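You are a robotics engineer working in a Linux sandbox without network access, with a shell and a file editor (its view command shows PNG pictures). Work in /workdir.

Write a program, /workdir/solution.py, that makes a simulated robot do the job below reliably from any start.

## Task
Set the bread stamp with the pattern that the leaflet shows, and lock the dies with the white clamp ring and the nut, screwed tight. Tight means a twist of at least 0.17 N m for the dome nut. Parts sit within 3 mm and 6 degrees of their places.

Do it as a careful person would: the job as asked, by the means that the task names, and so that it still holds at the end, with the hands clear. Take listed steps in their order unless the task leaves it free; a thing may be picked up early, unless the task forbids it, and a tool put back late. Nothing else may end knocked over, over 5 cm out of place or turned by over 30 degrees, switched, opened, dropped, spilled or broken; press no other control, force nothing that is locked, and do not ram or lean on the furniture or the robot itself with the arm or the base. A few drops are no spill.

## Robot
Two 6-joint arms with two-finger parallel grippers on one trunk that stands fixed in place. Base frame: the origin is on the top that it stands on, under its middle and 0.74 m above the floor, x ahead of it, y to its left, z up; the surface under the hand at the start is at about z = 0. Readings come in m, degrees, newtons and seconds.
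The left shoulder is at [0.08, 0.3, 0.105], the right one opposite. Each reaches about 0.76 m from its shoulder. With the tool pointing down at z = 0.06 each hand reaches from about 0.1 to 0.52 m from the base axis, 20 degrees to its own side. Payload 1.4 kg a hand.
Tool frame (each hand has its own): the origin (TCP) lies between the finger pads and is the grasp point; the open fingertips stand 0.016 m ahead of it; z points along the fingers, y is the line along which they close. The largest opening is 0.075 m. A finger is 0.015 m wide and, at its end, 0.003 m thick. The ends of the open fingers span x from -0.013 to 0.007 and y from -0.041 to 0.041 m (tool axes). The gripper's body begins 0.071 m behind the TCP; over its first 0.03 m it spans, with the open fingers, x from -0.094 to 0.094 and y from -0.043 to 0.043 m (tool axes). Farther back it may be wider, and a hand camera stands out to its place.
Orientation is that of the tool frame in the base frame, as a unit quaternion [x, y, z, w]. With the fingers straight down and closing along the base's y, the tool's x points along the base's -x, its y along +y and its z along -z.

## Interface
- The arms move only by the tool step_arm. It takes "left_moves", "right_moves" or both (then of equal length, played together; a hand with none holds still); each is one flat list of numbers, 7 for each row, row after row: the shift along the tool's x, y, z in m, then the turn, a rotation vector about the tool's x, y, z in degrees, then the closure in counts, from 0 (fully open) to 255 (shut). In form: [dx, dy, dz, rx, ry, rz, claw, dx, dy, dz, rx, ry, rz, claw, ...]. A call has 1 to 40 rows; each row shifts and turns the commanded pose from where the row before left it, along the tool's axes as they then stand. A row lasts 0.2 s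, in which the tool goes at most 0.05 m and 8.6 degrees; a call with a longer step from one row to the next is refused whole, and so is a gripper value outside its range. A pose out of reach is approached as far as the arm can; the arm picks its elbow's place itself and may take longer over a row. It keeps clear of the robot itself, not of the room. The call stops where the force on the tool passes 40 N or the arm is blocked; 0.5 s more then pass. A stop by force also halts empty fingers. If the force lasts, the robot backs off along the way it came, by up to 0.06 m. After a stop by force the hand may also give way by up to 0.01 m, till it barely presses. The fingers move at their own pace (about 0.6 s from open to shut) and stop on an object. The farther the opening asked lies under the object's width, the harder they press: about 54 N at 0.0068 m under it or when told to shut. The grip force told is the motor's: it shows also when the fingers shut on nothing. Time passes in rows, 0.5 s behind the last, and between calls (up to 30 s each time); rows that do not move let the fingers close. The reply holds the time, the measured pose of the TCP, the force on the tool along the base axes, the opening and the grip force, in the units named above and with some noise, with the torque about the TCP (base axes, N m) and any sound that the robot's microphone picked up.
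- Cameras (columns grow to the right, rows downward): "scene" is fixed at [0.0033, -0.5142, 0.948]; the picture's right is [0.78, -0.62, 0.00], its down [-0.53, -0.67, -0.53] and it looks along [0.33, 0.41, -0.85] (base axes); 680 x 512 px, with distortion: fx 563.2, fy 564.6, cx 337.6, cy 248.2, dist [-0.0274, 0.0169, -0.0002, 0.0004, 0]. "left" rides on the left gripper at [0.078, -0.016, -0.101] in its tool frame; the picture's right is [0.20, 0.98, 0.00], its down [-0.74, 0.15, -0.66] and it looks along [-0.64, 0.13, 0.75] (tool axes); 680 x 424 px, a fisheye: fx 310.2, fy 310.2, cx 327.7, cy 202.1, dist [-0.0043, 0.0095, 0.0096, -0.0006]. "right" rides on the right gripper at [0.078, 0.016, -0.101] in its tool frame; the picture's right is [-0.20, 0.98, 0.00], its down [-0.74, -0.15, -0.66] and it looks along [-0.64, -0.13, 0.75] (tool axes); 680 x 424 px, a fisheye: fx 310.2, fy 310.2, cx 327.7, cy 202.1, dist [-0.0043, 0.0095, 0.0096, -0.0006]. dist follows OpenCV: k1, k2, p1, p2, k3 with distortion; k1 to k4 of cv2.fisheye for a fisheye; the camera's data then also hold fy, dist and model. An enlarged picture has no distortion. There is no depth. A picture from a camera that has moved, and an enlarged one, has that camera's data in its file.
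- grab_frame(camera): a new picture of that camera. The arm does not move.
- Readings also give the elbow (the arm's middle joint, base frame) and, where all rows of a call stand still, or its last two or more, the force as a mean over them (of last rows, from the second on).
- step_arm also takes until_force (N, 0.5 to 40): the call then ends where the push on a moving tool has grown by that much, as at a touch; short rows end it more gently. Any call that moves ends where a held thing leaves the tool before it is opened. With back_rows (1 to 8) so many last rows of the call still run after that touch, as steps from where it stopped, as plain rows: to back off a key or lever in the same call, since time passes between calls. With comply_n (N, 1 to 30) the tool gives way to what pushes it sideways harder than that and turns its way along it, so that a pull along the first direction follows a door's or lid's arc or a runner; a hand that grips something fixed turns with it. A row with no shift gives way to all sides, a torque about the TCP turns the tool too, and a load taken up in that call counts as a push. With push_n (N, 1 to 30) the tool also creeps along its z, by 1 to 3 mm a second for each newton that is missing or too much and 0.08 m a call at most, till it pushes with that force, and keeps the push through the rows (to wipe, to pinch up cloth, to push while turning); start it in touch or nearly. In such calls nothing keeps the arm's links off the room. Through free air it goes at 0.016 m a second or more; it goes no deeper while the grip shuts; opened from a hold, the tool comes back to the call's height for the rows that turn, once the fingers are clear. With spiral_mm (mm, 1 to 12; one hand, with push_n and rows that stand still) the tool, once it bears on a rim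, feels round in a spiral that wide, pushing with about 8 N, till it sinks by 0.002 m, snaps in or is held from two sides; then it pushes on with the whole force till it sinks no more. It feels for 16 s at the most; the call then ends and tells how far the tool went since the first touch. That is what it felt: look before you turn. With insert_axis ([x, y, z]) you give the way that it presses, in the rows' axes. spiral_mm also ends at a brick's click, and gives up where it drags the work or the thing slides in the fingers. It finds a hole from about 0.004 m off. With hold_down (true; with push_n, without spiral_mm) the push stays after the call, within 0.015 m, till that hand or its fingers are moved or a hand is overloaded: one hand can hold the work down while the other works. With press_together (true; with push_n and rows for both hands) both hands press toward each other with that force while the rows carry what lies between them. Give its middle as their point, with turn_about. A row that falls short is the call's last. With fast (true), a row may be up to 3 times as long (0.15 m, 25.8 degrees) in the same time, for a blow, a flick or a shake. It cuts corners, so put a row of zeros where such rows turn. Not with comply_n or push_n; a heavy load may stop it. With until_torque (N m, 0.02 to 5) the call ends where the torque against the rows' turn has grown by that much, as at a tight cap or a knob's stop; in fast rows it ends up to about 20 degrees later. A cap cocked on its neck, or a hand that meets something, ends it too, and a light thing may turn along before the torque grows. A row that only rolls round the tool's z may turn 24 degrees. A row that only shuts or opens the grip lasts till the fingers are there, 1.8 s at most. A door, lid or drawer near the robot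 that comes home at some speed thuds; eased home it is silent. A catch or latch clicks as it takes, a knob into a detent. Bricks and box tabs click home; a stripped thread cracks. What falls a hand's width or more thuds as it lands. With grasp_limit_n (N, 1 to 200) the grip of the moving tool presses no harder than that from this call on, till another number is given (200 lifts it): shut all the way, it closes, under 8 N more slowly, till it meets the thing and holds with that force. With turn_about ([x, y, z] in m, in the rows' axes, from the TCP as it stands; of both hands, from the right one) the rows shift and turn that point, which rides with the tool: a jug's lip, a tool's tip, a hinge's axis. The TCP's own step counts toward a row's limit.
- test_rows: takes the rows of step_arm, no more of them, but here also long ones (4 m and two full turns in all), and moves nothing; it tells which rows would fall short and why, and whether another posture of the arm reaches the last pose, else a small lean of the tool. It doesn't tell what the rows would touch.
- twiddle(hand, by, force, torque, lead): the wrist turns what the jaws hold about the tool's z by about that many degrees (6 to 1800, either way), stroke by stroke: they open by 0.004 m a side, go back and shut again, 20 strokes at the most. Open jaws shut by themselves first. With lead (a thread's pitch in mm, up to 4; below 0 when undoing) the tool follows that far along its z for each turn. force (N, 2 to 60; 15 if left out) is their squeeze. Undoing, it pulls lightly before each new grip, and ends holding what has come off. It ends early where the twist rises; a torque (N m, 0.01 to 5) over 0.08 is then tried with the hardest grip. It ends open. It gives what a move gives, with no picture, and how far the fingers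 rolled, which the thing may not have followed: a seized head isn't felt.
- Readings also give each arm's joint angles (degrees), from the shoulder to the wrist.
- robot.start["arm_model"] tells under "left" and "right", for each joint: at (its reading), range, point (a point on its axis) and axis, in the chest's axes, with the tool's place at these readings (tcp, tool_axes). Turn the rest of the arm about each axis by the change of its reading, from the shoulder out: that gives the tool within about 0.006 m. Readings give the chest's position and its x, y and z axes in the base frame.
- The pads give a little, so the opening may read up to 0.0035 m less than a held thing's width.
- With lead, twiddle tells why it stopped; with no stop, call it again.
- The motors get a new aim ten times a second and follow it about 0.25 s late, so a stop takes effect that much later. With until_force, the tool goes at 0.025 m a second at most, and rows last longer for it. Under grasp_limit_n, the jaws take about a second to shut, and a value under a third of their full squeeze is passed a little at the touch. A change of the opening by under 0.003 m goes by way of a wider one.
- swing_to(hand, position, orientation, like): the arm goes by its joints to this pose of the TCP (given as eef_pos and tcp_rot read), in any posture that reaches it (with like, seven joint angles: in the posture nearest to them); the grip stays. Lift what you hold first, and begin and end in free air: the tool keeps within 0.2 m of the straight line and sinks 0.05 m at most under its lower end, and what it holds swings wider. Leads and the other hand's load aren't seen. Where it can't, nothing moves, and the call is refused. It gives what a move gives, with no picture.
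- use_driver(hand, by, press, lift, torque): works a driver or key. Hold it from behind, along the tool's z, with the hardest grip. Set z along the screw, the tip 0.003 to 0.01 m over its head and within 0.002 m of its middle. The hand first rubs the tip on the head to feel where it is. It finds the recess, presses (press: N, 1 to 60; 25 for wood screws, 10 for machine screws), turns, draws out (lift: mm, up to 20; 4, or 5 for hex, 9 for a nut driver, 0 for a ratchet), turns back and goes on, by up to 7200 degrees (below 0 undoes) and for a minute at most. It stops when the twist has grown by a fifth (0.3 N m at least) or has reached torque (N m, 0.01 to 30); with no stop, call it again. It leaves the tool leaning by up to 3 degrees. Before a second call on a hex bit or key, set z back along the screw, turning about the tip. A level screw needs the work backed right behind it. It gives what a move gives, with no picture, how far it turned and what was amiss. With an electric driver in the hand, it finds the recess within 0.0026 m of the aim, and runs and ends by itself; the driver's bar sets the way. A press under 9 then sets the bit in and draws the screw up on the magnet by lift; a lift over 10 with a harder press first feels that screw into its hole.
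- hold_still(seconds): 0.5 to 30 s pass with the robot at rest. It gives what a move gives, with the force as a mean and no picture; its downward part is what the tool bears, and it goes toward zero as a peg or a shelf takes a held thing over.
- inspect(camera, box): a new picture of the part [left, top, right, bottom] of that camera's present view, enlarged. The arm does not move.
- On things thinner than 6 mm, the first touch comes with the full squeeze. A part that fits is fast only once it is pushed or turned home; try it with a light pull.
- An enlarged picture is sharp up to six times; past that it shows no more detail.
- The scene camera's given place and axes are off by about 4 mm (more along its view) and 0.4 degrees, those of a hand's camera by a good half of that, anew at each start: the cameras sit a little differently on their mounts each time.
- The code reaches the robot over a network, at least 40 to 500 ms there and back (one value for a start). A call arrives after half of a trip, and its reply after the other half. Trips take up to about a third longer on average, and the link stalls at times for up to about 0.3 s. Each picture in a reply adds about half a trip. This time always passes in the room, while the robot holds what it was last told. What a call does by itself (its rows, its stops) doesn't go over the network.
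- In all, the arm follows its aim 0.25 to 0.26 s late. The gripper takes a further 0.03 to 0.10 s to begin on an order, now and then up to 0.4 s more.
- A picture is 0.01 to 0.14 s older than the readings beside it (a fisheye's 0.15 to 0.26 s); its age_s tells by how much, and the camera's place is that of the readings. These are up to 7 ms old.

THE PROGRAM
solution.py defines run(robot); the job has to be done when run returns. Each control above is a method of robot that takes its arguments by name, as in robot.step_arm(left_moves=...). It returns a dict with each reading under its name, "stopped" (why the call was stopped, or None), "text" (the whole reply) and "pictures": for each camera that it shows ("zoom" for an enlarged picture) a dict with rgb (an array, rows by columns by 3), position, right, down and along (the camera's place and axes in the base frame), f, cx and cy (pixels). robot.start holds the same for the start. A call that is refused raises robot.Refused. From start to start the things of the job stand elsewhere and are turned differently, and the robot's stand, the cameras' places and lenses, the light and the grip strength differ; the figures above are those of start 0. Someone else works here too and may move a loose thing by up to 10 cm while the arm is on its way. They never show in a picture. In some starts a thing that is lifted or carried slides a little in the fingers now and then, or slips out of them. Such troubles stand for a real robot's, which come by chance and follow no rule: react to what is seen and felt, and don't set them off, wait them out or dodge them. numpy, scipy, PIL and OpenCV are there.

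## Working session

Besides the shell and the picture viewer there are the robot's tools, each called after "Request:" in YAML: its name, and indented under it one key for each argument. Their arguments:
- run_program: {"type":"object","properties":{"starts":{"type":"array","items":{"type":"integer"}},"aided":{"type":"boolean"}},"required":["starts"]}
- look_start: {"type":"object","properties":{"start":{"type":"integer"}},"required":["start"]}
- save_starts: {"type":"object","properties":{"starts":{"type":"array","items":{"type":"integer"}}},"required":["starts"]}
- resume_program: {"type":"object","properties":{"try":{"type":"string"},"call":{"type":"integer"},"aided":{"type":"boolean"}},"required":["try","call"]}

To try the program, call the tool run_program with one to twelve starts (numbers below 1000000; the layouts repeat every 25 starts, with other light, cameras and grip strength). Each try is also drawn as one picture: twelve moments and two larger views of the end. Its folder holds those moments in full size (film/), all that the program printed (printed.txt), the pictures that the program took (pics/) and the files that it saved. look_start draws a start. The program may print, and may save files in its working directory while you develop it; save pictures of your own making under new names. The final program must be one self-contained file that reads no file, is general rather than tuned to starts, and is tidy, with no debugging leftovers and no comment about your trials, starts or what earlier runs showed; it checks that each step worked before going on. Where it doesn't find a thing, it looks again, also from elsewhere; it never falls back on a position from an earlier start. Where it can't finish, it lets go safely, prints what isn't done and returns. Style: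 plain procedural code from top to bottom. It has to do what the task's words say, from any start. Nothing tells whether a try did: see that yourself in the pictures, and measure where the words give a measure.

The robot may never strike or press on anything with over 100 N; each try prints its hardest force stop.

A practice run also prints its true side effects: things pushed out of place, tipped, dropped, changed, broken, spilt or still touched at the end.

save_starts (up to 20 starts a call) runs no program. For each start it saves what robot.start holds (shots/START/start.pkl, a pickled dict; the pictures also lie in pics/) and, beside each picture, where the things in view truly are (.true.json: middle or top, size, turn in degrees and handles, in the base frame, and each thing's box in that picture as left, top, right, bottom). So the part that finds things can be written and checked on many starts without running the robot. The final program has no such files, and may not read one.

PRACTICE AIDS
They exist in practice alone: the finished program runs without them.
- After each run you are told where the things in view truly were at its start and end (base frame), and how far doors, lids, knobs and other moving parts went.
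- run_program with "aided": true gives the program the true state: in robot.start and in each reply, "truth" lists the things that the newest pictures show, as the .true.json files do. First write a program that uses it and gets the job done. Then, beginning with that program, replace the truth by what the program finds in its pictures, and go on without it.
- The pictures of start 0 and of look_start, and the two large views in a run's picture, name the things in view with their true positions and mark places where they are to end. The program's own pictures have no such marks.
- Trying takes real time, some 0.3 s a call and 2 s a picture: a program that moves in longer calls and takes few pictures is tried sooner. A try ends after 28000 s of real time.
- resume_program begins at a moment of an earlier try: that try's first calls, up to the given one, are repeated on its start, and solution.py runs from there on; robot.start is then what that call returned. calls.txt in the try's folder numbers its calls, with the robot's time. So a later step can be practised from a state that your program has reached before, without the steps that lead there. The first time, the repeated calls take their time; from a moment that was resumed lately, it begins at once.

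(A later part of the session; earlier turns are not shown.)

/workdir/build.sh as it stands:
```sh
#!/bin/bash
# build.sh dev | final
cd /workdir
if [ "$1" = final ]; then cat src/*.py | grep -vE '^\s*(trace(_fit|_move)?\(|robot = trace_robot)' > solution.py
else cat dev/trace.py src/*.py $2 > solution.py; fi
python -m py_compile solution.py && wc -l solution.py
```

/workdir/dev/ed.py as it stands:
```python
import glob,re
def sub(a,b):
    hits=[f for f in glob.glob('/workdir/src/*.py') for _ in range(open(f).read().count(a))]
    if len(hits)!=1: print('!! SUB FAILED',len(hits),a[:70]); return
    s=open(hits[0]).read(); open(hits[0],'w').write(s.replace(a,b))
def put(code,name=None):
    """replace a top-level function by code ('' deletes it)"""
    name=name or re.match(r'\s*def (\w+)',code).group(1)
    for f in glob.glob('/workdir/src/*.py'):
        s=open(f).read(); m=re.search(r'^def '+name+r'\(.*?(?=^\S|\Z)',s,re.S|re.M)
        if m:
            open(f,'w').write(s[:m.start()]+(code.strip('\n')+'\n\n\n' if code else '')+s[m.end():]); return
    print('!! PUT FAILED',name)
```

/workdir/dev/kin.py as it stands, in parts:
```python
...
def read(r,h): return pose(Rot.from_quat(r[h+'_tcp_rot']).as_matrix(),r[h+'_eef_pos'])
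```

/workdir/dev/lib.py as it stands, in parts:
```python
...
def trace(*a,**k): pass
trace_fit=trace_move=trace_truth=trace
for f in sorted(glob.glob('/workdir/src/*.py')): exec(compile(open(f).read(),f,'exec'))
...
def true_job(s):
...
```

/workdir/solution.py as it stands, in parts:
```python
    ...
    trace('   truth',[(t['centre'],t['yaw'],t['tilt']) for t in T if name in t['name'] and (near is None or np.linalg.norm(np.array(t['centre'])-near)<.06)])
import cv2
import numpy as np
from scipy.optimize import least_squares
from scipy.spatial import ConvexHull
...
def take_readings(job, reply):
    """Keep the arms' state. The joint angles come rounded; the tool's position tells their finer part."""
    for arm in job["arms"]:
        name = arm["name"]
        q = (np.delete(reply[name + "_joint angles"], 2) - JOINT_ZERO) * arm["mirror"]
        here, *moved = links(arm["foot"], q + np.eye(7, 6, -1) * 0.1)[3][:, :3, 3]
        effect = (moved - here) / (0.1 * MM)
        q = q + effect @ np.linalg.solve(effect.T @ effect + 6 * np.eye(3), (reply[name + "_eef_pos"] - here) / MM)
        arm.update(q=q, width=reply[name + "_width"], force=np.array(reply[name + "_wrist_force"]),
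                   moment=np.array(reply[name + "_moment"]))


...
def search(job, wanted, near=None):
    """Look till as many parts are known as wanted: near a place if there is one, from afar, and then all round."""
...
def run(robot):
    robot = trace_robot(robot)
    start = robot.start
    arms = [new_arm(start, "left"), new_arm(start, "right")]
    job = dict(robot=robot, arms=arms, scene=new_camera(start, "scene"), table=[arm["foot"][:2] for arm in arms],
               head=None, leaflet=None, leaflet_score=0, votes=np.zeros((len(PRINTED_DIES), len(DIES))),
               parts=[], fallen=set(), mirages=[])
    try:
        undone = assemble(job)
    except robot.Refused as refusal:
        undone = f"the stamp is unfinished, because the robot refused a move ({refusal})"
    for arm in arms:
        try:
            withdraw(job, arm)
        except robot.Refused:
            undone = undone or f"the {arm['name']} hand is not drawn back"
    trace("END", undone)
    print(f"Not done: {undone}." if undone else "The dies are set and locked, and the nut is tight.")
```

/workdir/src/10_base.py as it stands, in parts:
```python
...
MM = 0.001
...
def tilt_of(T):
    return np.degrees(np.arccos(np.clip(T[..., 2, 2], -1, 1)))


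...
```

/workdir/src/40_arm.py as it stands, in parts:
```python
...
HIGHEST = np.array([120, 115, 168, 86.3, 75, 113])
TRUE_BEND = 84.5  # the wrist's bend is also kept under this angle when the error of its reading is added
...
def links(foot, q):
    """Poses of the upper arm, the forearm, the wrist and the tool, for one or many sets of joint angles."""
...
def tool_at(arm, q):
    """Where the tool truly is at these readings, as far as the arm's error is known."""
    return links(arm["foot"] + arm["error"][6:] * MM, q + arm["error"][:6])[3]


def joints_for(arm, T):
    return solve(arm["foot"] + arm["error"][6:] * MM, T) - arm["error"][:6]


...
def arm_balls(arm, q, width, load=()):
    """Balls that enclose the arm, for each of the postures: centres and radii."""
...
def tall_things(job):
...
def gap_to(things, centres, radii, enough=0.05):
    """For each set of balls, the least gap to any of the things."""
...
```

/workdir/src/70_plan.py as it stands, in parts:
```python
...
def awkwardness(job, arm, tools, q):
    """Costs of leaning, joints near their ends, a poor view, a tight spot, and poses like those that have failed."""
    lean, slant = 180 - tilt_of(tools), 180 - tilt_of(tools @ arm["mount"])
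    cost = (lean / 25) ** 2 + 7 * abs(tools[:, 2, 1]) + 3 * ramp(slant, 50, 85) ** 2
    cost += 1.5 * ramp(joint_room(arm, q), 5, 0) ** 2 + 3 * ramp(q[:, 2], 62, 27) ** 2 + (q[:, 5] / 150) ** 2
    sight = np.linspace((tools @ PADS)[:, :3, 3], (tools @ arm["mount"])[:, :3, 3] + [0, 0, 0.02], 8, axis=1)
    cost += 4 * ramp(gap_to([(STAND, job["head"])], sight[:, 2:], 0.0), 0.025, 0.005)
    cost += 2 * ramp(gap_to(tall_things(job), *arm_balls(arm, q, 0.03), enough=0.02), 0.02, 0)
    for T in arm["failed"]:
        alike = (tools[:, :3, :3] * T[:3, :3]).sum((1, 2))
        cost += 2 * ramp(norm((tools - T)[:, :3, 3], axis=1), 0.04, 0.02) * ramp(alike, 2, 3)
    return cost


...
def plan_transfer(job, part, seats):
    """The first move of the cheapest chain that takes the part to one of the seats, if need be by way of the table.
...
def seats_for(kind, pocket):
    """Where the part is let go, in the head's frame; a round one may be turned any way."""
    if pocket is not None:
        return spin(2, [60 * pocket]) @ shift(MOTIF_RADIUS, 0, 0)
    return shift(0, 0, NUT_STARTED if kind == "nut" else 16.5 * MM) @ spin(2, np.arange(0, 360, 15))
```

```bash
cd /workdir && cat src/60_survey.py
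```

```text
# ---------------------------------------------------------------- finding things on the table

CELL = 4 * MM
TABLE_GRID = np.stack(np.meshgrid(np.arange(-0.2, 1.0, CELL), np.arange(-0.9, 0.9, CELL), indexing="ij"), -1)


def open_pixels(job, view):
    """1 where the picture does not show the robot."""
    mask, back = np.ones(view["rgb"].shape[:2], np.float32), inv(view["pose"])
    in_front = [MAST_BALLS]
    for arm in job["arms"]:
        centres, radii = arm_balls(arm, arm["q"], arm["width"])
        in_front += [balls(arm["foot"] / MM * [1, 1, 0.2], arm["foot"] / MM, 55, 3), np.c_[centres[0], radii]]
        if norm((back @ eye_of(arm))[:3, 3]) < 0.02:
            mask[silhouette(view, finger_shape(arm["width"]), inv(arm["mount"])) > 0] = 0
            in_front[-1] = in_front[-1][:LINK_BALLS]
    for ball in np.concatenate(in_front):
        centre = apply(back, ball[:3])
        if centre[2] > 2 * ball[3]:
            radius = int(0.85 * view["f"] * ball[3] / norm(centre))
            cv2.circle(mask, project(view, centre).astype(int).tolist(), radius, 0, -1)
    return mask


def from_above(view, images, height, grid):
    """The images as they lie on a level plane at that height; 0 outside the view."""
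    seen = apply(inv(view["pose"]), np.dstack([grid, np.full(grid.shape[:2], height)]))
    pixels = project(view, seen)
    inside = in_picture(view, pixels) & (seen[..., 2] > 0.02)
    return [sample(image, pixels) * inside for image in images]


def disc(radius, hole=-1):
    r = np.hypot(*np.ogrid[-int(radius):int(radius) + 1, -int(radius):int(radius) + 1])
    kernel = ((r <= radius) & (r > hole)).astype(np.float32)
    return kernel / kernel.sum()


def spots(job, view, colour, radius, height, centre, within):
    """Places near centre where a patch of that colour and size lies at that height, the clearest first."""
    free, back = open_pixels(job, view), inv(view["pose"])
    for part in job["parts"]:
        if part["state"] == "set" and (back @ part["pose"])[2, 3] > 0.05:
            free[silhouette(view, SHAPES[part["kind"]], back @ part["pose"]) > 0] = 0
    images = [likeness(view, colour if colour in HUES else "grey"), free, view["hsv"][..., 2]]
    like, free, value = from_above(view, images, height, TABLE_GRID)
    if job["leaflet"] is not None:
        cells = apply(back, level(TABLE_GRID.reshape(-1, 2) / MM, height / MM))
        free *= ~hidden(cells, LEAFLET_AND_WALL, back @ job["leaflet"]).reshape(free.shape)
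    if colour == "white":
        usual = cv2.medianBlur((value * 200).clip(0, 255).astype(np.uint8), 23) / 200
        like = like * ramp(value / (usual + 0.02), 1.03, 1.35).astype(np.float32)
    patch, margin = disc(radius / CELL), disc(2.4 * radius / CELL, 1.6 * radius / CELL)
    score = cv2.filter2D(like * free, -1, patch) / (cv2.filter2D(free, -1, patch) + 0.3)
    score -= 1.5 * cv2.filter2D(like * (free if colour in HUES else 1), -1, margin)
    score[norm(TABLE_GRID - centre[:2], axis=2) > within] = 0
    found = []
    while len(found) < 4 and score.max() > 0.15:
        found.append(np.r_[TABLE_GRID[np.unravel_index(score.argmax(), score.shape)], height])
        score[norm(TABLE_GRID - found[-1][:2], axis=2) < 1.8 * radius] = 0
    return found


def on_level(eye, T, height, centre=(0, 0, 0)):
    """The pose T (camera frame) set level with its centre at that height; it may slide a little along the sight."""
    seen = eye @ T
    ray = apply(seen, centre) - eye[:3, 3]
    place = eye[:3, 3] + ray * np.clip((height - eye[2, 3]) / ray[2], 0.96, 1.04)
    return shift(*place[:2], height) @ spin(2, bearing(seen[:, 0])) @ shift(*-np.array(centre))


# ---------------------------------------------------------------- the leaflet

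SHEET = shift(0, -0.0965, 0.005) @ spin(0, 60)  # x to the right and y up the page, from the middle of its lower edge
PANELS = np.array([-152, -51, 50, 150.5])  # mm; two rows of four pictures
PANEL_ROWS = (190, 63)
TOP_VIEW = (150.3, 63.3)
PRINTED_DIES = np.r_[circle(29, 6) + TOP_VIEW, [(-14, 255), (85.7, 253), (187, 255)]]  # the top view's, then the steps'
DIES = ("leaf die", "sun die", "ring die", "block die")


def on_sheet(points):
    return apply(SHEET, level(np.array(points, float), 0))


def leaflet_shape():
    page = rectangle(210, 148.5) + [0, 148.5]
    frames = [rectangle(50, 65) + [x, y] for x in (-151.5, -50.5, 50.2, 151) for y in (202, 70.5)]
    edges = [loop(on_sheet(outline)) for outline in [page, circle(45.2, 36) + TOP_VIEW, *frames]]
    return [piece("paper", [solid(on_sheet(page) + [0, 0.003, 0], on_sheet(page), slack=1)], edges)]


LEAFLET = leaflet_shape()


def leaflet_guesses(job, view):
    """Poses at which two rows of coloured pictures on pale paper would explain the view, the best first."""
    between = np.r_[PANELS - 50, 201]
    rows = [(y, np.r_[PANELS - 27, PANELS + 27], 1) for y in PANEL_ROWS]
    rows += [(y, between, 0) for y in (225, 148, 103, 15)] + [(250, PANELS - 15, 0), (282, np.arange(20, 200, 40), 0)]
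    grid, rgb = TABLE_GRID[::2, ::2], cv2.GaussianBlur(view["rgb"], (0, 0), 1)
    images = [np.sqrt(rgb.min(2) / 255), ramp(view["hsv"][..., 1], 0.1, 0.4), open_pixels(job, view)]
    maps = []
    for y, _, _ in rows:
        pale, coloured, free = from_above(view, images, on_sheet([[0, y]])[0, 2], grid)
        layer = np.dstack([free, coloured * free, pale * free, pale * pale * free])
        maps.append(cv2.blur(layer.astype(np.float32), (2, 2)))
    guesses = []
    for heading in range(-180, 180, 5):
        sums = np.zeros((2, *maps[0].shape), np.float32)
        for (y, xs, inked), layer in zip(rows, maps):
            for point in apply(spin(2, heading), on_sheet([[x, y] for x in xs])):
                sums[inked] += np.roll(layer, -np.round(point[:2] / (2 * CELL)).astype(int), (0, 1))
        count = sums[..., 0] + 1e-3
        coloured, pale, square = (sums[..., k] / count for k in (1, 2, 3))
        score = coloured[1] - coloured[0] + 2 * (pale[0] - pale[1]) - 2 * np.sqrt(abs(square[0] - pale[0] ** 2))
        score *= np.sqrt(count[0] * count[1]) / (np.sqrt(count[0] * count[1]) + 8)
        score[grid @ spin(2, heading)[:2, 1] < 0.25] = -np.inf  # the page faces the robot
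        best = np.unravel_index(score.argmax(), score.shape)
        guesses.append((score[best], shift(*grid[best], 0) @ spin(2, heading)))
    return [T for _, T in sorted(guesses, key=lambda guess: -guess[0])[:6]]


def pictures_seen(view, T):
    """How many of the page's pictures show where the pose T has them, less those that should and do not."""
    marks = np.r_[circle(27, 12), [(-42, -45), (42, -45), (-45, 32), (45, 32)]]
    pixels = project(view, apply(T, [on_sheet(marks + (x, y)) for x in PANELS for y in PANEL_ROWS]))
    picture, paper = np.split(sample(view["hsv"], pixels)[..., 1], [12], 1)
    in_sight = (sample(view["open"], pixels) * in_picture(view, pixels))[:, :12]
    return ((2 * ramp(picture - np.median(paper, 1, keepdims=True), 0.04, 0.12) - 1) * in_sight).mean(1).sum()


def fit_leaflet(view, guesses, reaches):
    """The leaflet's pose (camera frame), the share of its edges that were found, and a score for it.

    The page's frames repeat, so the pictures in them settle which is which.
    """
    found = []
    for guess in guesses:
        T = fit(view, LEAFLET, guess, (), (0.03, 5), reaches)[0]
        T = max((T @ shift(0.1007 * k, 0, 0) for k in range(-2, 3)),
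                key=lambda other: pictures_seen(view, other) - 4 * norm((other - guess)[:3, 3]))
        T, share = fit(view, LEAFLET, T, (), (0.03, 5), reaches[-3:])
        found.append((T, share, pictures_seen(view, T) * ramp(share, 0.4, 1)))
    return max(found, key=lambda result: result[2])


def find_leaflet(job, camera):
    view = look(job, camera)
    view["open"] = open_pixels(job, view)
    T, _, score = fit_leaflet(view, inv(view["pose"]) @ leaflet_guesses(job, view), (10, 7, 5, 3))
    trace_fit("leaflet", view, LEAFLET, T, (), score, (view["pose"] @ T)[:3, 3] / MM, turn_of(view["pose"] @ T))
    return score > 0.3 and read_leaflet(job, camera, view["pose"] @ T)


def read_leaflet(job, camera, guess):
    """Measure the leaflet's pose and weigh which dies it shows. False if the picture does not bear the guess out."""
    view = look(job, camera, apply(guess, corners(LEAFLET) * [1.25, 1, 1]))
    view["open"], T = open_pixels(job, view), inv(view["pose"]) @ guess
    for _ in range(3):
        T, share, score = fit_leaflet(view, [T] + [T @ shift(*aside) for aside in around(0, 0.03)], (24, 16, 8, 4, 3))
        if share > 0.85:
            break
    trace_fit("page", view, LEAFLET, T, (), score, share, (view["pose"] @ T)[:3, 3] / MM, turn_of(view["pose"] @ T))
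    place = on_level(view["pose"], T, 0.13, (0, -0.02, 0.13))
    as_before = job["leaflet"] is not None and abs((inv(job["leaflet"]) @ place)[0, 3]) < 0.06
    if score < max(0.8, job["leaflet_score"] * (0.3 if as_before else 0.9)):
        return False
    job.update(leaflet=place, leaflet_score=score, votes=job["votes"] * as_before)
    for votes, centre in zip(job["votes"], PRINTED_DIES):
        pixels = project(view, apply(T, on_sheet(np.r_[circle(2, 6), circle(5, 12)] + centre)))[None]
        if in_picture(view, pixels).all() and sample(view["open"], pixels).min() > 0.5:
            colours = [sample(likeness(view, SHAPES[kind][0]["colour"]), pixels).mean() for kind in DIES]
            votes += ramp(share, 0.58, 0.85) * np.array(colours)
    trace("printed", printed_dies(job, 0.55))
    return True


def printed_dies(job, lead):
    """For each die on the page, the kind that leads all others together by that much, or None."""
    return [DIES[votes.argmax()] if 2 * votes.max() - votes.sum() > lead else None for votes in job["votes"]]


# ---------------------------------------------------------------- the first look round

def find_head(job, camera):
    """The bare head's pose in the camera's frame, or None."""
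    places = spots(job, look(job, camera), "brown", 0.05, HEAD_HEIGHT + 0.004, np.array([0.3, 0]), 0.5)
    shape, blockers = SHAPES["head"], fingers_in_view(camera)
    for place in places if job["head"] is None else [job["head"][:3, 3], *places]:
        view = look(job, camera, place + level(circle(100, 12), 0))
        masked, guess = dict(view, open=open_pixels(job, view)), inv(view["pose"]) @ shift(*place[:2], HEAD_HEIGHT)
        T, loosely = align(masked, shape, near_and_far(guess, 1.22, 15), blockers, 0.05)[0], (0.07 * guess[2, 3], 4)
        T = best_fit(masked, shape, T @ spin(2, np.arange(-30, 30, 7.5)), blockers, good=1, spread=loosely)[0]
        T, share = best_fit(masked, shape, near_and_far(T, 1.12, 7), blockers, good=1, spread=loosely)
        visible, whole = (len(edge_points(picture, shape, T, (), 6)[0]) for picture in (masked, view))
        trace_fit("find head", masked, shape, T, (), share, (view["pose"] @ T)[:3, 3] / MM, turn_of(view["pose"] @ T), visible, whole)
        if share > 0.6 and visible > 0.5 * whole and tilt_of(view["pose"] @ T) < 15:
            return T
    return None


def find_head_and_leaflet(job):
    """Use the scene camera, before and after the arms draw back, and then the hands' cameras too as they pan."""
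    scene = job["scene"]
    find_leaflet(job, scene)
    pans = [(arm, side * np.sign(arm["foot"][1])) for side in (-35, -60, -10) for arm in job["arms"]]
    for mover, pan in [(scene, 0), *pans]:
        make_room_for(job, mover)
        if pan and not travel(job, mover, PARKED + [pan, 0, 0, -22, 0, 0]):
            continue
        for camera in [scene, mover] if pan else [scene]:
            if job["leaflet_score"] < (1.5 if pan else 4):
                find_leaflet(job, camera)
            seen = find_head(job, camera) if job["head"] is None else None
            if seen is not None:
                job.update(head=on_level(eye_of(camera), seen, HEAD_HEIGHT), head_found_by=camera)
        if job["head"] is not None and job["leaflet_score"] >= 1.5:
            break
    return job["head"] is not None and job["leaflet"] is not None


def learn_arm(job, arm):
    """Look at the head from several sides, to learn the camera's seat and the error of the arm's readings."""
    tried, clearest = [], 0.5
    while len(arm["sightings"]) < 3 and len(tried) < 6 and go_and_face(job, arm, job["head"][:3, 3], 0.2, avoid=tried):
        tried.append(arm["q"])
        if clearest < 0.85:
            mount, share = find_fingers(job, arm)
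            if share > clearest:
                arm["mount"], clearest = mount, share
        seen = find_head(job, arm)
        if seen is not None:
            note_sighting(arm, seen @ nearest_sixth(eye_of(arm) @ seen, job["head"]), job["head"], HEAD_TRUST)
    arm["highest"][3] = min(HIGHEST[3], TRUE_BEND - arm["error"][3])
    trace("error", arm["name"], arm["error"], error_at_home(arm) / MM)
    return len(arm["sightings"]) > 1


def move_head(job, T):
    """Take the head to stand at T, and learn the arms' errors anew. Returns how badly that suits what they saw."""
    job["head"] = T
    for arm in job["arms"]:
        arm["error"] = np.zeros(9)
        arm["sightings"] = [(q, seen @ nearest_sixth(tool_at(arm, q) @ arm["mount"] @ seen, T), T, weight)
                            for q, seen, _, weight in arm["sightings"]]
        calibrate(arm)
    return sum(arm["misfit"] for arm in job["arms"])


def nearest_sixth(head, other):
    """The turn by whole pockets that best lines the head's x up with that of the other pose."""
    return spin(2, 60 * round(bearing((inv(head) @ other)[:, 0]) / 60))


def locate_head(job):
    """The two arms know better than one camera where the head stands. Its first pocket lies as on the leaflet."""
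    first = job["head"] @ nearest_sixth(job["head"], job["leaflet"])
    turned = min(range(-30, 30), key=lambda angle: min(angle ** 2 / 2, 1.5) + move_head(job, first @ spin(2, angle)))
    move_head(job, first @ spin(2, turned))
    change = shift(*-np.mean([error_at_home(arm)[:2] for arm in job["arms"]], 0), 0)
    move_head(job, change @ job["head"] @ nearest_sixth(job["head"], job["leaflet"]))
    if job["head_found_by"] is job["scene"]:
        job["scene"]["pose"] = change @ job["scene"]["pose"]
    trace("located", turned, change[:2, 3] / MM, *(arm["error"] for arm in job["arms"]))


def read_steps(job):
    """What goes where, in the leaflet's order: (kind, pocket) for the dies, then clamp ring and nut. Or None."""
    tried, checked = [], False
    for arm in sorted(job["arms"], key=lambda arm: (inv(job["leaflet"]) @ shift(*arm["foot"]))[1, 3]) * 4:
        unread = [centre for centre, kind in zip(PRINTED_DIES, printed_dies(job, 0.55)) if kind is None]
        if checked and not unread:
            break
        target = apply(job["leaflet"], on_sheet(unread or [(0, 230)])[0])
        if go_and_face(job, arm, target, 0.33, (job["leaflet"] @ SHEET)[:3, 2], tried):
            tried.append(arm["q"])
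            checked |= read_leaflet(job, arm, job["leaflet"]) or find_leaflet(job, arm)
    printed = printed_dies(job, 0.2)
    pattern, order = printed[:6], printed[6:]
    if None in pattern or order.count(None) > 1:
        return None
    order = [kind or min(pattern, key=order.count) for kind in order]
    pockets = sorted(range(6), key=lambda pocket: (order + pattern).index(pattern[pocket]))
    return [(pattern[pocket], pocket) for pocket in pockets] + [("clamp ring", None), ("nut", None)]


# ---------------------------------------------------------------- finding the parts

def nearest_arm(job, place):
    return min(job["arms"], key=lambda arm: norm(arm["foot"] - place))


def loose_parts(job, kind):
    return [part for part in job["parts"] if part["kind"] == kind and part["state"] == "loose"]


def missing(job, wanted):
    return [kind for kind, number in wanted.items() if sum(part["kind"] == kind for part in job["parts"]) < number]


def examine(job, camera, kind, place):
    """The pose of a part of that kind that lies at the place, or None."""
    shape, view = SHAPES[kind], look(job, camera, around(place, 0.05))
    blockers = blockers_near(job, camera, place)
    T, share = recognise(job, view, kind, place - [0, 0, 0.01], blockers, 0.02)
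    seen, coloured = view["pose"] @ T, likeness(view, shape[0]["colour"])[silhouette(view, shape, T) > 0]
    visible, whole = (len(edge_points(view, shape, T, things, 6)[0]) + 1 for things in (blockers, ()))
    upright, on_the_table = tilt_of(seen) < 6, abs(lowest(kind, seen)) < 0.035 * T[2, 3]
    needed = FOUND + 0.1 * (not upright) + 0.4 * ramp(visible / whole, 0.55, 0.15)
    trace_fit("scan " + kind, view, shape, T, blockers, share, seen[:3, 3] / MM, bearing(seen[:, 0]), tilt_of(seen), lowest(kind, seen) / MM, coloured.mean() if share else 0, visible, whole)
    if share < needed or coloured.mean() < 0.3:
        return None
    if upright and on_the_table:
        return on_level(view["pose"], T, MIDDLE[2], MIDDLE)
    if kind not in job["fallen"] or not (on_the_table or over_tray(job, seen) or share > 0.75):
        return None
    return grounded(view["pose"], kind, seen) if on_the_table else seen


def scan(job, camera, wanted):
    """Add the parts that this camera shows to those known, till there are as many of each kind as wanted."""
    wide, centre = look(job, camera), job["head"][:3, 3]
    for kind in missing(job, wanted):
        colour, radius = SHAPES[kind][0]["colour"], 0.012 if kind == "nut" else 0.018
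        places = spots(job, wide, colour, radius, 0.01, centre, 0.65)
        if kind in job["fallen"]:
            on_head = spots(job, wide, colour, radius, HEAD_HEIGHT + 0.018, centre, 0.06)[:2]
            smaller = [place for place in spots(job, wide, colour, 0.5 * radius, 0.015, centre, 0.65)
                       if all(norm(place - other) > 0.03 for other in places)]
            places = on_head * (camera is not job["scene"]) + places + smaller
        for place in places:
            taken = [apply(part["pose"], MIDDLE) for part in loose_parts(job, kind)]
            if kind not in missing(job, wanted) or any(norm(place - other) < 0.025 for other in taken):
                continue
            seen = examine(job, camera, kind, place)
            known = [part["pose"] for part in job["parts"]] + job["mirages"] * (camera is job["scene"])
            if seen is not None and all(norm((other - seen)[:3, 3]) > 0.008 for other in known):
                job["parts"].append(dict(kind=kind, pose=seen, state="loose"))
                job["table"].append(seen[:2, 3])


def search(job, wanted, near=None):
    """Look till as many parts are known as wanted: near a place if there is one, from afar, and then all round."""
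    all_round = [job["head"][:3, 3], *apply(job["head"], level(circle(280, 8)[[0, 4, 6, 7, 5, 1, 3]], -74))]
    close_by, tried = [near] * (near is not None), []
    for step in close_by + [job["scene"]] + close_by * 2 + job["arms"] + all_round:
        if not missing(job, wanted):
            return True
        if isinstance(step, dict):
            make_room_for(job, job["scene"])
            scan(job, step, wanted)
        elif go_and_face(job, nearest_arm(job, step), step, 0.27, avoid=tried[-2:]):
            tried.append(nearest_arm(job, step)["q"])
            scan(job, nearest_arm(job, step), wanted)
    return not missing(job, wanted)


def find_another(job, kind, near=None):
    return search(job, {kind: 1 + sum(part["kind"] == kind for part in job["parts"])}, near)


def find_again(job, part):
    """The part is not where it was thought to be; from now on, its kind may also be found fallen over."""
    near = np.r_[part["pose"][:2, 3], HEAD_HEIGHT * over_tray(job, part["pose"])]
    trace("LOST", part["kind"], near / MM)
    job["parts"] = [other for other in job["parts"] if other is not part]
    job["mirages"].append(part["pose"])
    job["fallen"].add(part["kind"])
    find_another(job, part["kind"], near)
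```

```bash
cd /workdir/dev && for i in $(seq 55); do pgrep -f "p1.py" >/dev/null || break; sleep 10; done; cat p1_after.txt
```

```text
0 10 [50, 50] R5 R25R5 R10 L10R5 R10 R30 L0R10 R10 | ('r', 157.5, 10) 34
1 10 [50, 13] R10 L10 R0 L35 R5 R15 L15 R5 | ('r', 180.0, 5) 9
2 10 [50, 50] R0 R15 R5 R5 R10 L15R5 L0R10 R10 | ('r', 157.5, 10) 30
3 10 [50, 50] R0 L10R0 R0 L0R0 R0 R15 R10 R5 | ('r', 180.0, 0) 21
4 10 [50, 50] R0 L15 R0 R0 R0 L0R0 R0 R0 | ('r', 180.0, 0) 18
5 10 [3, 50] R20 L20 R25 R10 R25 L0R10 R10 R54R15 | ('r', 120.0, 20) 46
6 10 [50, 45] R0 R0 R0 R10 R0 R5 R0 R5 | ('r', 180.0, 0) 5
7 10 [0, 50] L5 L57L0 L0 R15 L0 L5 L5 L40L5 | ('l', 180.0, 0) 25
8 10 [10, 50] R20 L20 L0R20 R10 L25 R15 R20 R20 | ('r', 120.0, 20) 39
9 10 [8, 50] R15 R20 R25 L5R10 R20 L10R10 L0R10 R15 | ('r', 120.0, 20) 31
10 10 [1, 50] R0 R10 R5 L10 R5 R0 L10 R5 | ('r', 180.0, 0) 6
11 10 [50, 50] R0 L15 R0 R10 R0 L0R0 L0R0 R0 | ('r', 180.0, 0) 25
12 10 [50, 50] R0 R5 L0R5 L15 R10 L20 R5 R5 | ('r', 180.0, 5) 15
13 10 [28, 50] L0 R20 L0 R5 L0 L0 L0 R15 | ('l', 180.0, 0) 13
14 10 [50, 50] R0 L15 R5 R0 R10 R0 L20 R5 | ('r', 180.0, 5) 12
15 10 [50, 50] R5 R10 R5 L40R5 R5 L25R5 L0R10 R10 | ('r', 157.5, 10) 21
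16 10 [50, 50] R10 L15 R20 R20L15 R20 L10 L20 R15 | ('r', 120.0, 20) 25
17 10 [24, 50] R5 L15 R10 R0 L15 R15 R5 R10 | ('r', 180.0, 5) 14
18 10 [50, 50] R5 R10 R15 L20 R10 L0R5 L0R10 R15 | ('r', 135.0, 15) 13
19 10 [50, 50] R10 R20 R20 L15 L20 R10 L15 R15 | ('r', 120.0, 20) 16
20 10 [50, 50] R5 R20 R20 L15 R20 L20 L15 R15 | ('r', 120.0, 20) 17
21 10 [50, 4] R0 L35 R5 L20 R5 L10 L25 R10 | ('r', 180.0, 5) 26
22 10 [50, 50] R5 R10 R15 L20 R15 L0R5 L0R10 R15 | ('r', 135.0, 15) 19
23 10 [50, 50] R0 R0 R0 R0 R0 L15 R0 R5 | ('r', 180.0, 0) 5
24 10 [50, 50] R0 R0 R0 R20 R5 R0 L0R5 R5 | ('r', 180.0, 0) 12
[  4.2 -54.1] [76.2 39.5]
```

```bash
cd /workdir/dev && cat > k1.py <<'EOF'
from lib import *
for s,kind,idx in ((7,'leaf die',None),(1,'leaf die',None)):
  for d4 in (-1,2,4):
    job=true_job(s)
    for a in job['arms']:
        a['error'][3]=d4; a['highest'][3]=min(HIGHEST[3],TRUE_BEND-d4); a['error'][6:]=(links(a['foot'],a['q'])[3]-tool_at(a,a['q']))[:3,3]*1000
    p=max((p for p in job['parts'] if p['kind']==kind),key=lambda p:p['pose'][0,3])
    pl=plan_transfer(job,p,seats_for(kind,3 if s==7 else 0)); T=p['pose']@pl['grasp']; q=joints_for(pl['arm'],T)
    print(s,d4,round(pl['cost'],2),round(180-tilt_of(T),1),'sway',round(np.degrees(np.arcsin(T[2,1]))),'gap',gap_to(tall_things(job),*arm_balls(pl['arm'],q,.03))/MM,q)
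EOF
python k1.py; sed -i 's/cost += 2 \* ramp(gap_to(tall_things/cost += ramp(gap_to(tall_things/' ../src/70_plan.py; python k1.py; grep -E "PLAN leaf|closed" ../runs/028_start407/out.txt ../runs/028_start432/out.txt | head -30 | cut -c1-150
```

```text
7 -1 28.26 58.3 sway -20 gap [13.] [-18.   68.1  38.9  16.1  -9.4 -29.6]
7 2 25.29 56.6 sway -10 gap [14.6] [-20.5  67.9  37.3  17.9 -16.4 -23.2]
7 4 24.48 54.6 sway -10 gap [11.6] [-17.4  64.4  42.6  14.4  -1.  -13. ]
1 -1 1.58 10.0 sway 0 gap [12.3] [23.  45.6 62.1 72.4 10.  84.9]
1 2 1.59 10.0 sway 0 gap [12.3] [23.3 42.2 67.6 67.4 10.  85.2]
1 4 1.59 10.0 sway 0 gap [12.3] [23.5 40.  70.8 64.4 10.  85.4]
7 -1 27.91 58.3 sway -20 gap [13.] [-18.   68.1  38.9  16.1  -9.4 -29.6]
7 2 24.95 54.6 sway -10 gap [10.7] [-17.1  68.5  34.9  19.9  -0.8 -12.8]
7 4 24.06 54.6 sway -10 gap [11.6] [-17.4  64.4  42.6  14.4  -1.  -13. ]
1 -1 1.13 5.0 sway 0 gap [8.7] [21.2 48.  58.5 72.7  4.6 68.2]
1 2 1.1 5.0 sway 0 gap [8.7] [21.5 44.3 64.5 67.4  4.7 68.4]
1 4 1.1 5.0 sway 0 gap [8.7] [21.7 42.  67.9 64.2  4.7 68.6]
../runs/028_start407/out.txt:[55 62s] PLAN leaf die 0 left 0.92 lean 5.0 [488.6  76.5   0. ] 0.0 
../runs/028_start407/out.txt:[66 87s] closed 12.6 14.0
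../runs/028_start407/out.txt:[82 102s] PLAN leaf die 3 left 27.18 lean 56.47 [739.4  92.5   0. ] 0.0 relay
../runs/028_start407/out.txt:[94 124s] closed 12.6 14.0
../runs/028_start407/out.txt:[104 140s] PLAN leaf die 3 left 0.37 lean 0.0 [160.1 -79.4   2.5] 0.0 
../runs/028_start407/out.txt:[114 155s] closed 13.0 14.0
../runs/028_start407/out.txt:[146 187s] closed 18.4 19.0
../runs/028_start407/out.txt:[173 217s] closed 18.4 19.0
../runs/028_start407/out.txt:[213 266s] closed 16.6 19.0
../runs/028_start407/out.txt:[242 300s] closed 16.6 19.0
../runs/028_start407/out.txt:[271 332s] closed 38.9 39.0
../runs/028_start407/out.txt:[303 373s] closed 22.7 24.0
../runs/028_start407/out.txt:[322 398s] closed 22.7 24.0
../runs/028_start432/out.txt:[54 80s] PLAN leaf die 0 left 0.88 lean 5.0 [487.1  75.    0. ] 0.0 
../runs/028_start432/out.txt:[65 115s] closed 12.4 14.0
../runs/028_start432/out.txt:[84 140s] PLAN leaf die 3 left 24.95 lean 56.59 [736.2  88.9   0. ] 0.0 relay
../runs/028_start432/out.txt:[102 176s] closed 12.8 14.0
../runs/028_start432/out.txt:[111 194s] PLAN leaf die 3 left 0.36 lean 0.0 [160.  -80.5   2.6] 0.0 
../runs/028_start432/out.txt:[123 215s] closed 13.0 14.0
../runs/028_start432/out.txt:[151 254s] closed 18.4 19.0
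../runs/028_start432/out.txt:[180 298s] closed 18.4 19.0
../runs/028_start432/out.txt:[210 344s] closed 17.8 19.0
../runs/028_start432/out.txt:[240 389s] closed 16.7 19.0
../runs/028_start432/out.txt:[269 432s] closed 38.3 39.0
../runs/028_start432/out.txt:[295 476s] closed 22.9 24.0
../runs/028_start432/out.txt:[314 510s] closed 22.9 24.0
```

```bash
cd /workdir/dev && sed -i 's/cost += ramp(gap_to(tall_things/cost += 2 * ramp(gap_to(tall_things/' ../src/70_plan.py && cat > e.py <<'EOF'
from ed import *
sub('''import cv2
import numpy as np
from scipy.optimize''', '''"""Set the bread stamp as its leaflet shows, and lock the dies with the clamp ring and the dome nut.

The things are found by fitting their shapes to the cameras' pictures. The same fits tell how far each arm's
readings are off, how a part sits between the fingers, and whether it has gone into its seat.

The state is kept in plain dicts: one for the job, one for each arm and one for each part. Lengths are in metres
unless MM says otherwise. The job itself is at the end of the file, in assemble and run.
"""
import cv2
import numpy as np
from scipy.optimize''')
sub('''    except robot.Refused as refusal:
        undone = f"the stamp is unfinished, because the robot refused a move ({refusal})"
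''', '''    except robot.Refused as refusal:
        undone = f"the stamp is unfinished, because the robot refused a move ({refusal})"
    except (ValueError, cv2.error) as error:
        undone = f"the stamp is unfinished, because a measurement could not be worked out ({error})"
''')
EOF
python e.py; cd ..; ./build.sh final; awk 'length>120{print FILENAME": "FNR}' solution.py; grep -n -iE "trace|debug|pickle|open\(|truth|TODO|print\(" solution.py; python -m pyflakes solution.py 2>&1 | head; python - <<'EOF'
import ast,re
src=open('/workdir/solution.py').read(); t=ast.parse(src)
names=[n.name for n in t.body if isinstance(n,ast.FunctionDef)]
for n in t.body:
    if isinstance(n,ast.Assign):
        for x in ast.walk(n.targets[0]):
            if isinstance(x,ast.Name): names.append(x.id)
loads={x.id for x in ast.walk(t) if isinstance(x,ast.Name) and isinstance(x.ctx,ast.Load)}
print('unused globals',[n for n in names if n not in loads]); print('dups',{n for n in names if names.count(n)>1})
for f in ast.walk(t):
    if isinstance(f,ast.FunctionDef):
        st={x.id for x in ast.walk(f) if isinstance(x,ast.Name) and isinstance(x.ctx,ast.Store)}|{a.arg for a in f.args.args}
        ld={x.id for x in ast.walk(f) if isinstance(x,ast.Name) and isinstance(x.ctx,ast.Load)}
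        u=st-ld-{'_'}
        if u: print(f.name,u)
keys=set(re.findall(r'\b(\w+)=',src))
for k in sorted(keys):
    if not re.search(r'\["%s"\]'%k,src) and re.search(r'(dict|update)\([^\n]*\b%s='%k,src): print('key never read?',k)
EOF
grep -n "#" solution.py | grep -v -- "-----" | cut -c1-170
```

```text
1920 solution.py
1920:    print(f"Not done: {undone}." if undone else "The dies are set and locked, and the nut is tight.")
python3.13: No module named pyflakes
unused globals []
dups set()
read_leaflet {'votes'}
key never read? force
387:TRUE_BEND = 84.5  # the wrist's bend is also kept under this angle when the error of its reading is added
388:RESERVE = 1.4  # degrees between these limits and the joints' ends
389:FRICTION = np.array([0.09, 0.3, 0.08, 0.45, 0.42, 0.52])  # degrees by which each joint stays behind its aim
468:LINK_BALLS = 13  # so many of an arm's balls come before those of its hand
753:PERIOD = {"clamp ring": 22.5, "nut": 18}  # degrees after which a round part looks the same
754:FOUND = 0.5  # the share of a shape's edges that a picture has to show
755:HEAD_TRUST = [0.8, 0.8, 1, 1.5, 1.5, 1]  # the weights of a sighting of the head, per mm and per degree
967:    else:  # glare and shade eat into an outline, so the clearest picture so far tells the distance
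1083:SHEET = shift(0, -0.0965, 0.005) @ spin(0, 60)  # x to the right and y up the page, from the middle of its lower edge
1084:PANELS = np.array([-152, -51, 50, 150.5])  # mm; two rows of four pictures
1087:PRINTED_DIES = np.r_[circle(29, 6) + TOP_VIEW, [(-14, 255), (85.7, 253), (187, 255)]]  # the top view's, then the steps'
1127:        score[grid @ spin(2, heading)[:2, 1] < 0.25] = -np.inf  # the page faces the robot
1376:PADS = shift(0, 0, 11 * MM)  # where the pads grip, in the tool's frame
1377:GRIPS = {  # height of the fingertips (mm), outline between the pads (mm), bearings of the tool
1383:WEDGE_PINCHES = [  # middle (mm), bearing of the tool, width (mm)
1568:CLAMP_HOME, NUT_STARTED, NUT_HOME = 8.53 * MM, 24.7 * MM, 18.5 * MM  # heights in the head's frame
1619:        bobbing = 2 * MM * ramp(arm["q"][2], 50, 35)  # a stretched arm does not hold its height, so it aims lower
1780:TWIST = 0.3  # N m beyond the wrist's friction; well over the 0.17 N m that count as tight
```

```bash
cd /workdir/dev && cat > e.py <<'EOF'
from ed import *
sub('''        arm.update(q=q, width=reply[name + "_width"], force=np.array(reply[name + "_wrist_force"]),
                   moment=np.array(reply[name + "_moment"]))
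''', '''        arm.update(q=q, width=reply[name + "_width"], moment=np.array(reply[name + "_moment"]))
        trace_force(arm, reply)
''')
EOF
python e.py; cat >> trace.py <<'EOF'
def trace_force(arm, reply): arm["force"] = np.array(reply[arm["name"] + "_wrist_force"])
EOF
sed -i 's/^trace_fit=trace_move=/trace_force=trace_fit=trace_move=/' lib.py; cd ..; sed -i 's/trace(_fit|_move)?/trace(_fit|_move|_force)?/' build.sh; ./build.sh final; grep -c trace solution.py; awk '{ if (length($0)>120) print FNR": "length($0)}' solution.py; cp -r src dev/snap/src_029; cp solution.py dev/snap/final_029.py; sed -n 1,25p solution.py; tail -75 solution.py
```

```text
1919 solution.py
0
"""Set the bread stamp as its leaflet shows, and lock the dies with the clamp ring and the dome nut.

The things are found by fitting their shapes to the cameras' pictures. The same fits tell how far each arm's
readings are off, how a part sits between the fingers, and whether it has gone into its seat.

The state is kept in plain dicts: one for the job, one for each arm and one for each part. Lengths are in metres
unless MM says otherwise. The job itself is at the end of the file, in assemble and run.
"""
import cv2
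import numpy as np
from scipy.optimize import least_squares
from scipy.spatial import ConvexHull
from scipy.spatial.distance import cdist
from scipy.spatial.transform import Rotation

MM = 0.001
UP = np.array([0, 0, 1.0])
inv = np.linalg.inv
norm = np.linalg.norm


# ---------------------------------------------------------------- poses (4 x 4 matrices, angles in degrees)

def pose(rotation=np.eye(3), position=(0, 0, 0)):
    T = np.eye(4)
    return tight


# ---------------------------------------------------------------- the job

def new_camera(start, name):
    grey = grey_of(start["pictures"][name])
    lens = make_view(start["pictures"][name], grey)
    return dict(name=name, grey=grey, lens=lens, pose=lens["pose"])


def new_arm(start, name):
    camera = new_camera(start, name)
    read = pose(Rotation.from_quat(start[name + "_tcp_rot"]).as_matrix(), start[name + "_eef_pos"])
    foot, mount = np.array([0.06, 0.3 if name == "left" else -0.3, 0.105]), inv(read) @ camera["pose"]
    q, width = solve(foot, read), start[name + "_width"]
    return dict(camera, foot=foot, mirror=np.array([-1, 1, 1, 1, -1, -1]) if name == "left" else 1, told_mounts=[mount],
                mount=mount, error=np.zeros(9), sightings=[], home=q, q=q, aim=q, width=width, asked_width=width,
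                highest=HIGHEST.copy(), held=None, grip=None, failed=[])


def assemble(job):
    """Do the job. Returns what is left undone, or None."""
    if not find_head_and_leaflet(job):
        return "nothing is set: the stamp head or the leaflet was not found"
    if not all(learn_arm(job, arm) for arm in job["arms"]):
        return "nothing is set: a hand's camera could not make out the stamp head"
    locate_head(job)
    steps = read_steps(job)
    if steps is None:
        return "nothing is set: the leaflet could not be read"
    kinds = [kind for kind, _ in steps]
    search(job, {**dict.fromkeys(DIES, 2), **{kind: kinds.count(kind) for kind in kinds}})
    for index, (kind, pocket) in enumerate(steps):
        part = set_part(job, kind, pocket)
        if part is None:
            return "not set: " + ", ".join(kinds[index:])
    for _ in range(4):
        if screw_down(job, part):
            return None
        if not is_seated(job, nearest_arm(job, job["head"][:3, 3]), part, inv(job["head"]) @ part["pose"]):
            part = set_part(job, "nut", None)
            if part is None:
                return "the nut is not on the stud"
    return "the nut is not tight"


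def withdraw(job, arm):
    """Let go of whatever the hand has, and take it well clear of the work."""
    if arm["held"] is not None:
        put_down(job, arm, None)
    elif arm["asked_width"] == 0:
        set_fingers(job, arm, NUT_OPENING)
        lift(job, arm, 0.04)
    park(job, arm)


def run(robot):
    start = robot.start
    arms = [new_arm(start, "left"), new_arm(start, "right")]
    job = dict(robot=robot, arms=arms, scene=new_camera(start, "scene"), table=[arm["foot"][:2] for arm in arms],
               head=None, leaflet=None, leaflet_score=0, votes=np.zeros((len(PRINTED_DIES), len(DIES))),
               parts=[], fallen=set(), mirages=[])
    try:
        undone = assemble(job)
    except robot.Refused as refusal:
        undone = f"the stamp is unfinished, because the robot refused a move ({refusal})"
    except (ValueError, cv2.error) as error:
        undone = f"the stamp is unfinished, because a measurement could not be worked out ({error})"
    for arm in arms:
        try:
            withdraw(job, arm)
        except robot.Refused:
            undone = undone or f"the {arm['name']} hand is not drawn back"
    print(f"Not done: {undone}." if undone else "The dies are set and locked, and the nut is tight.")
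```

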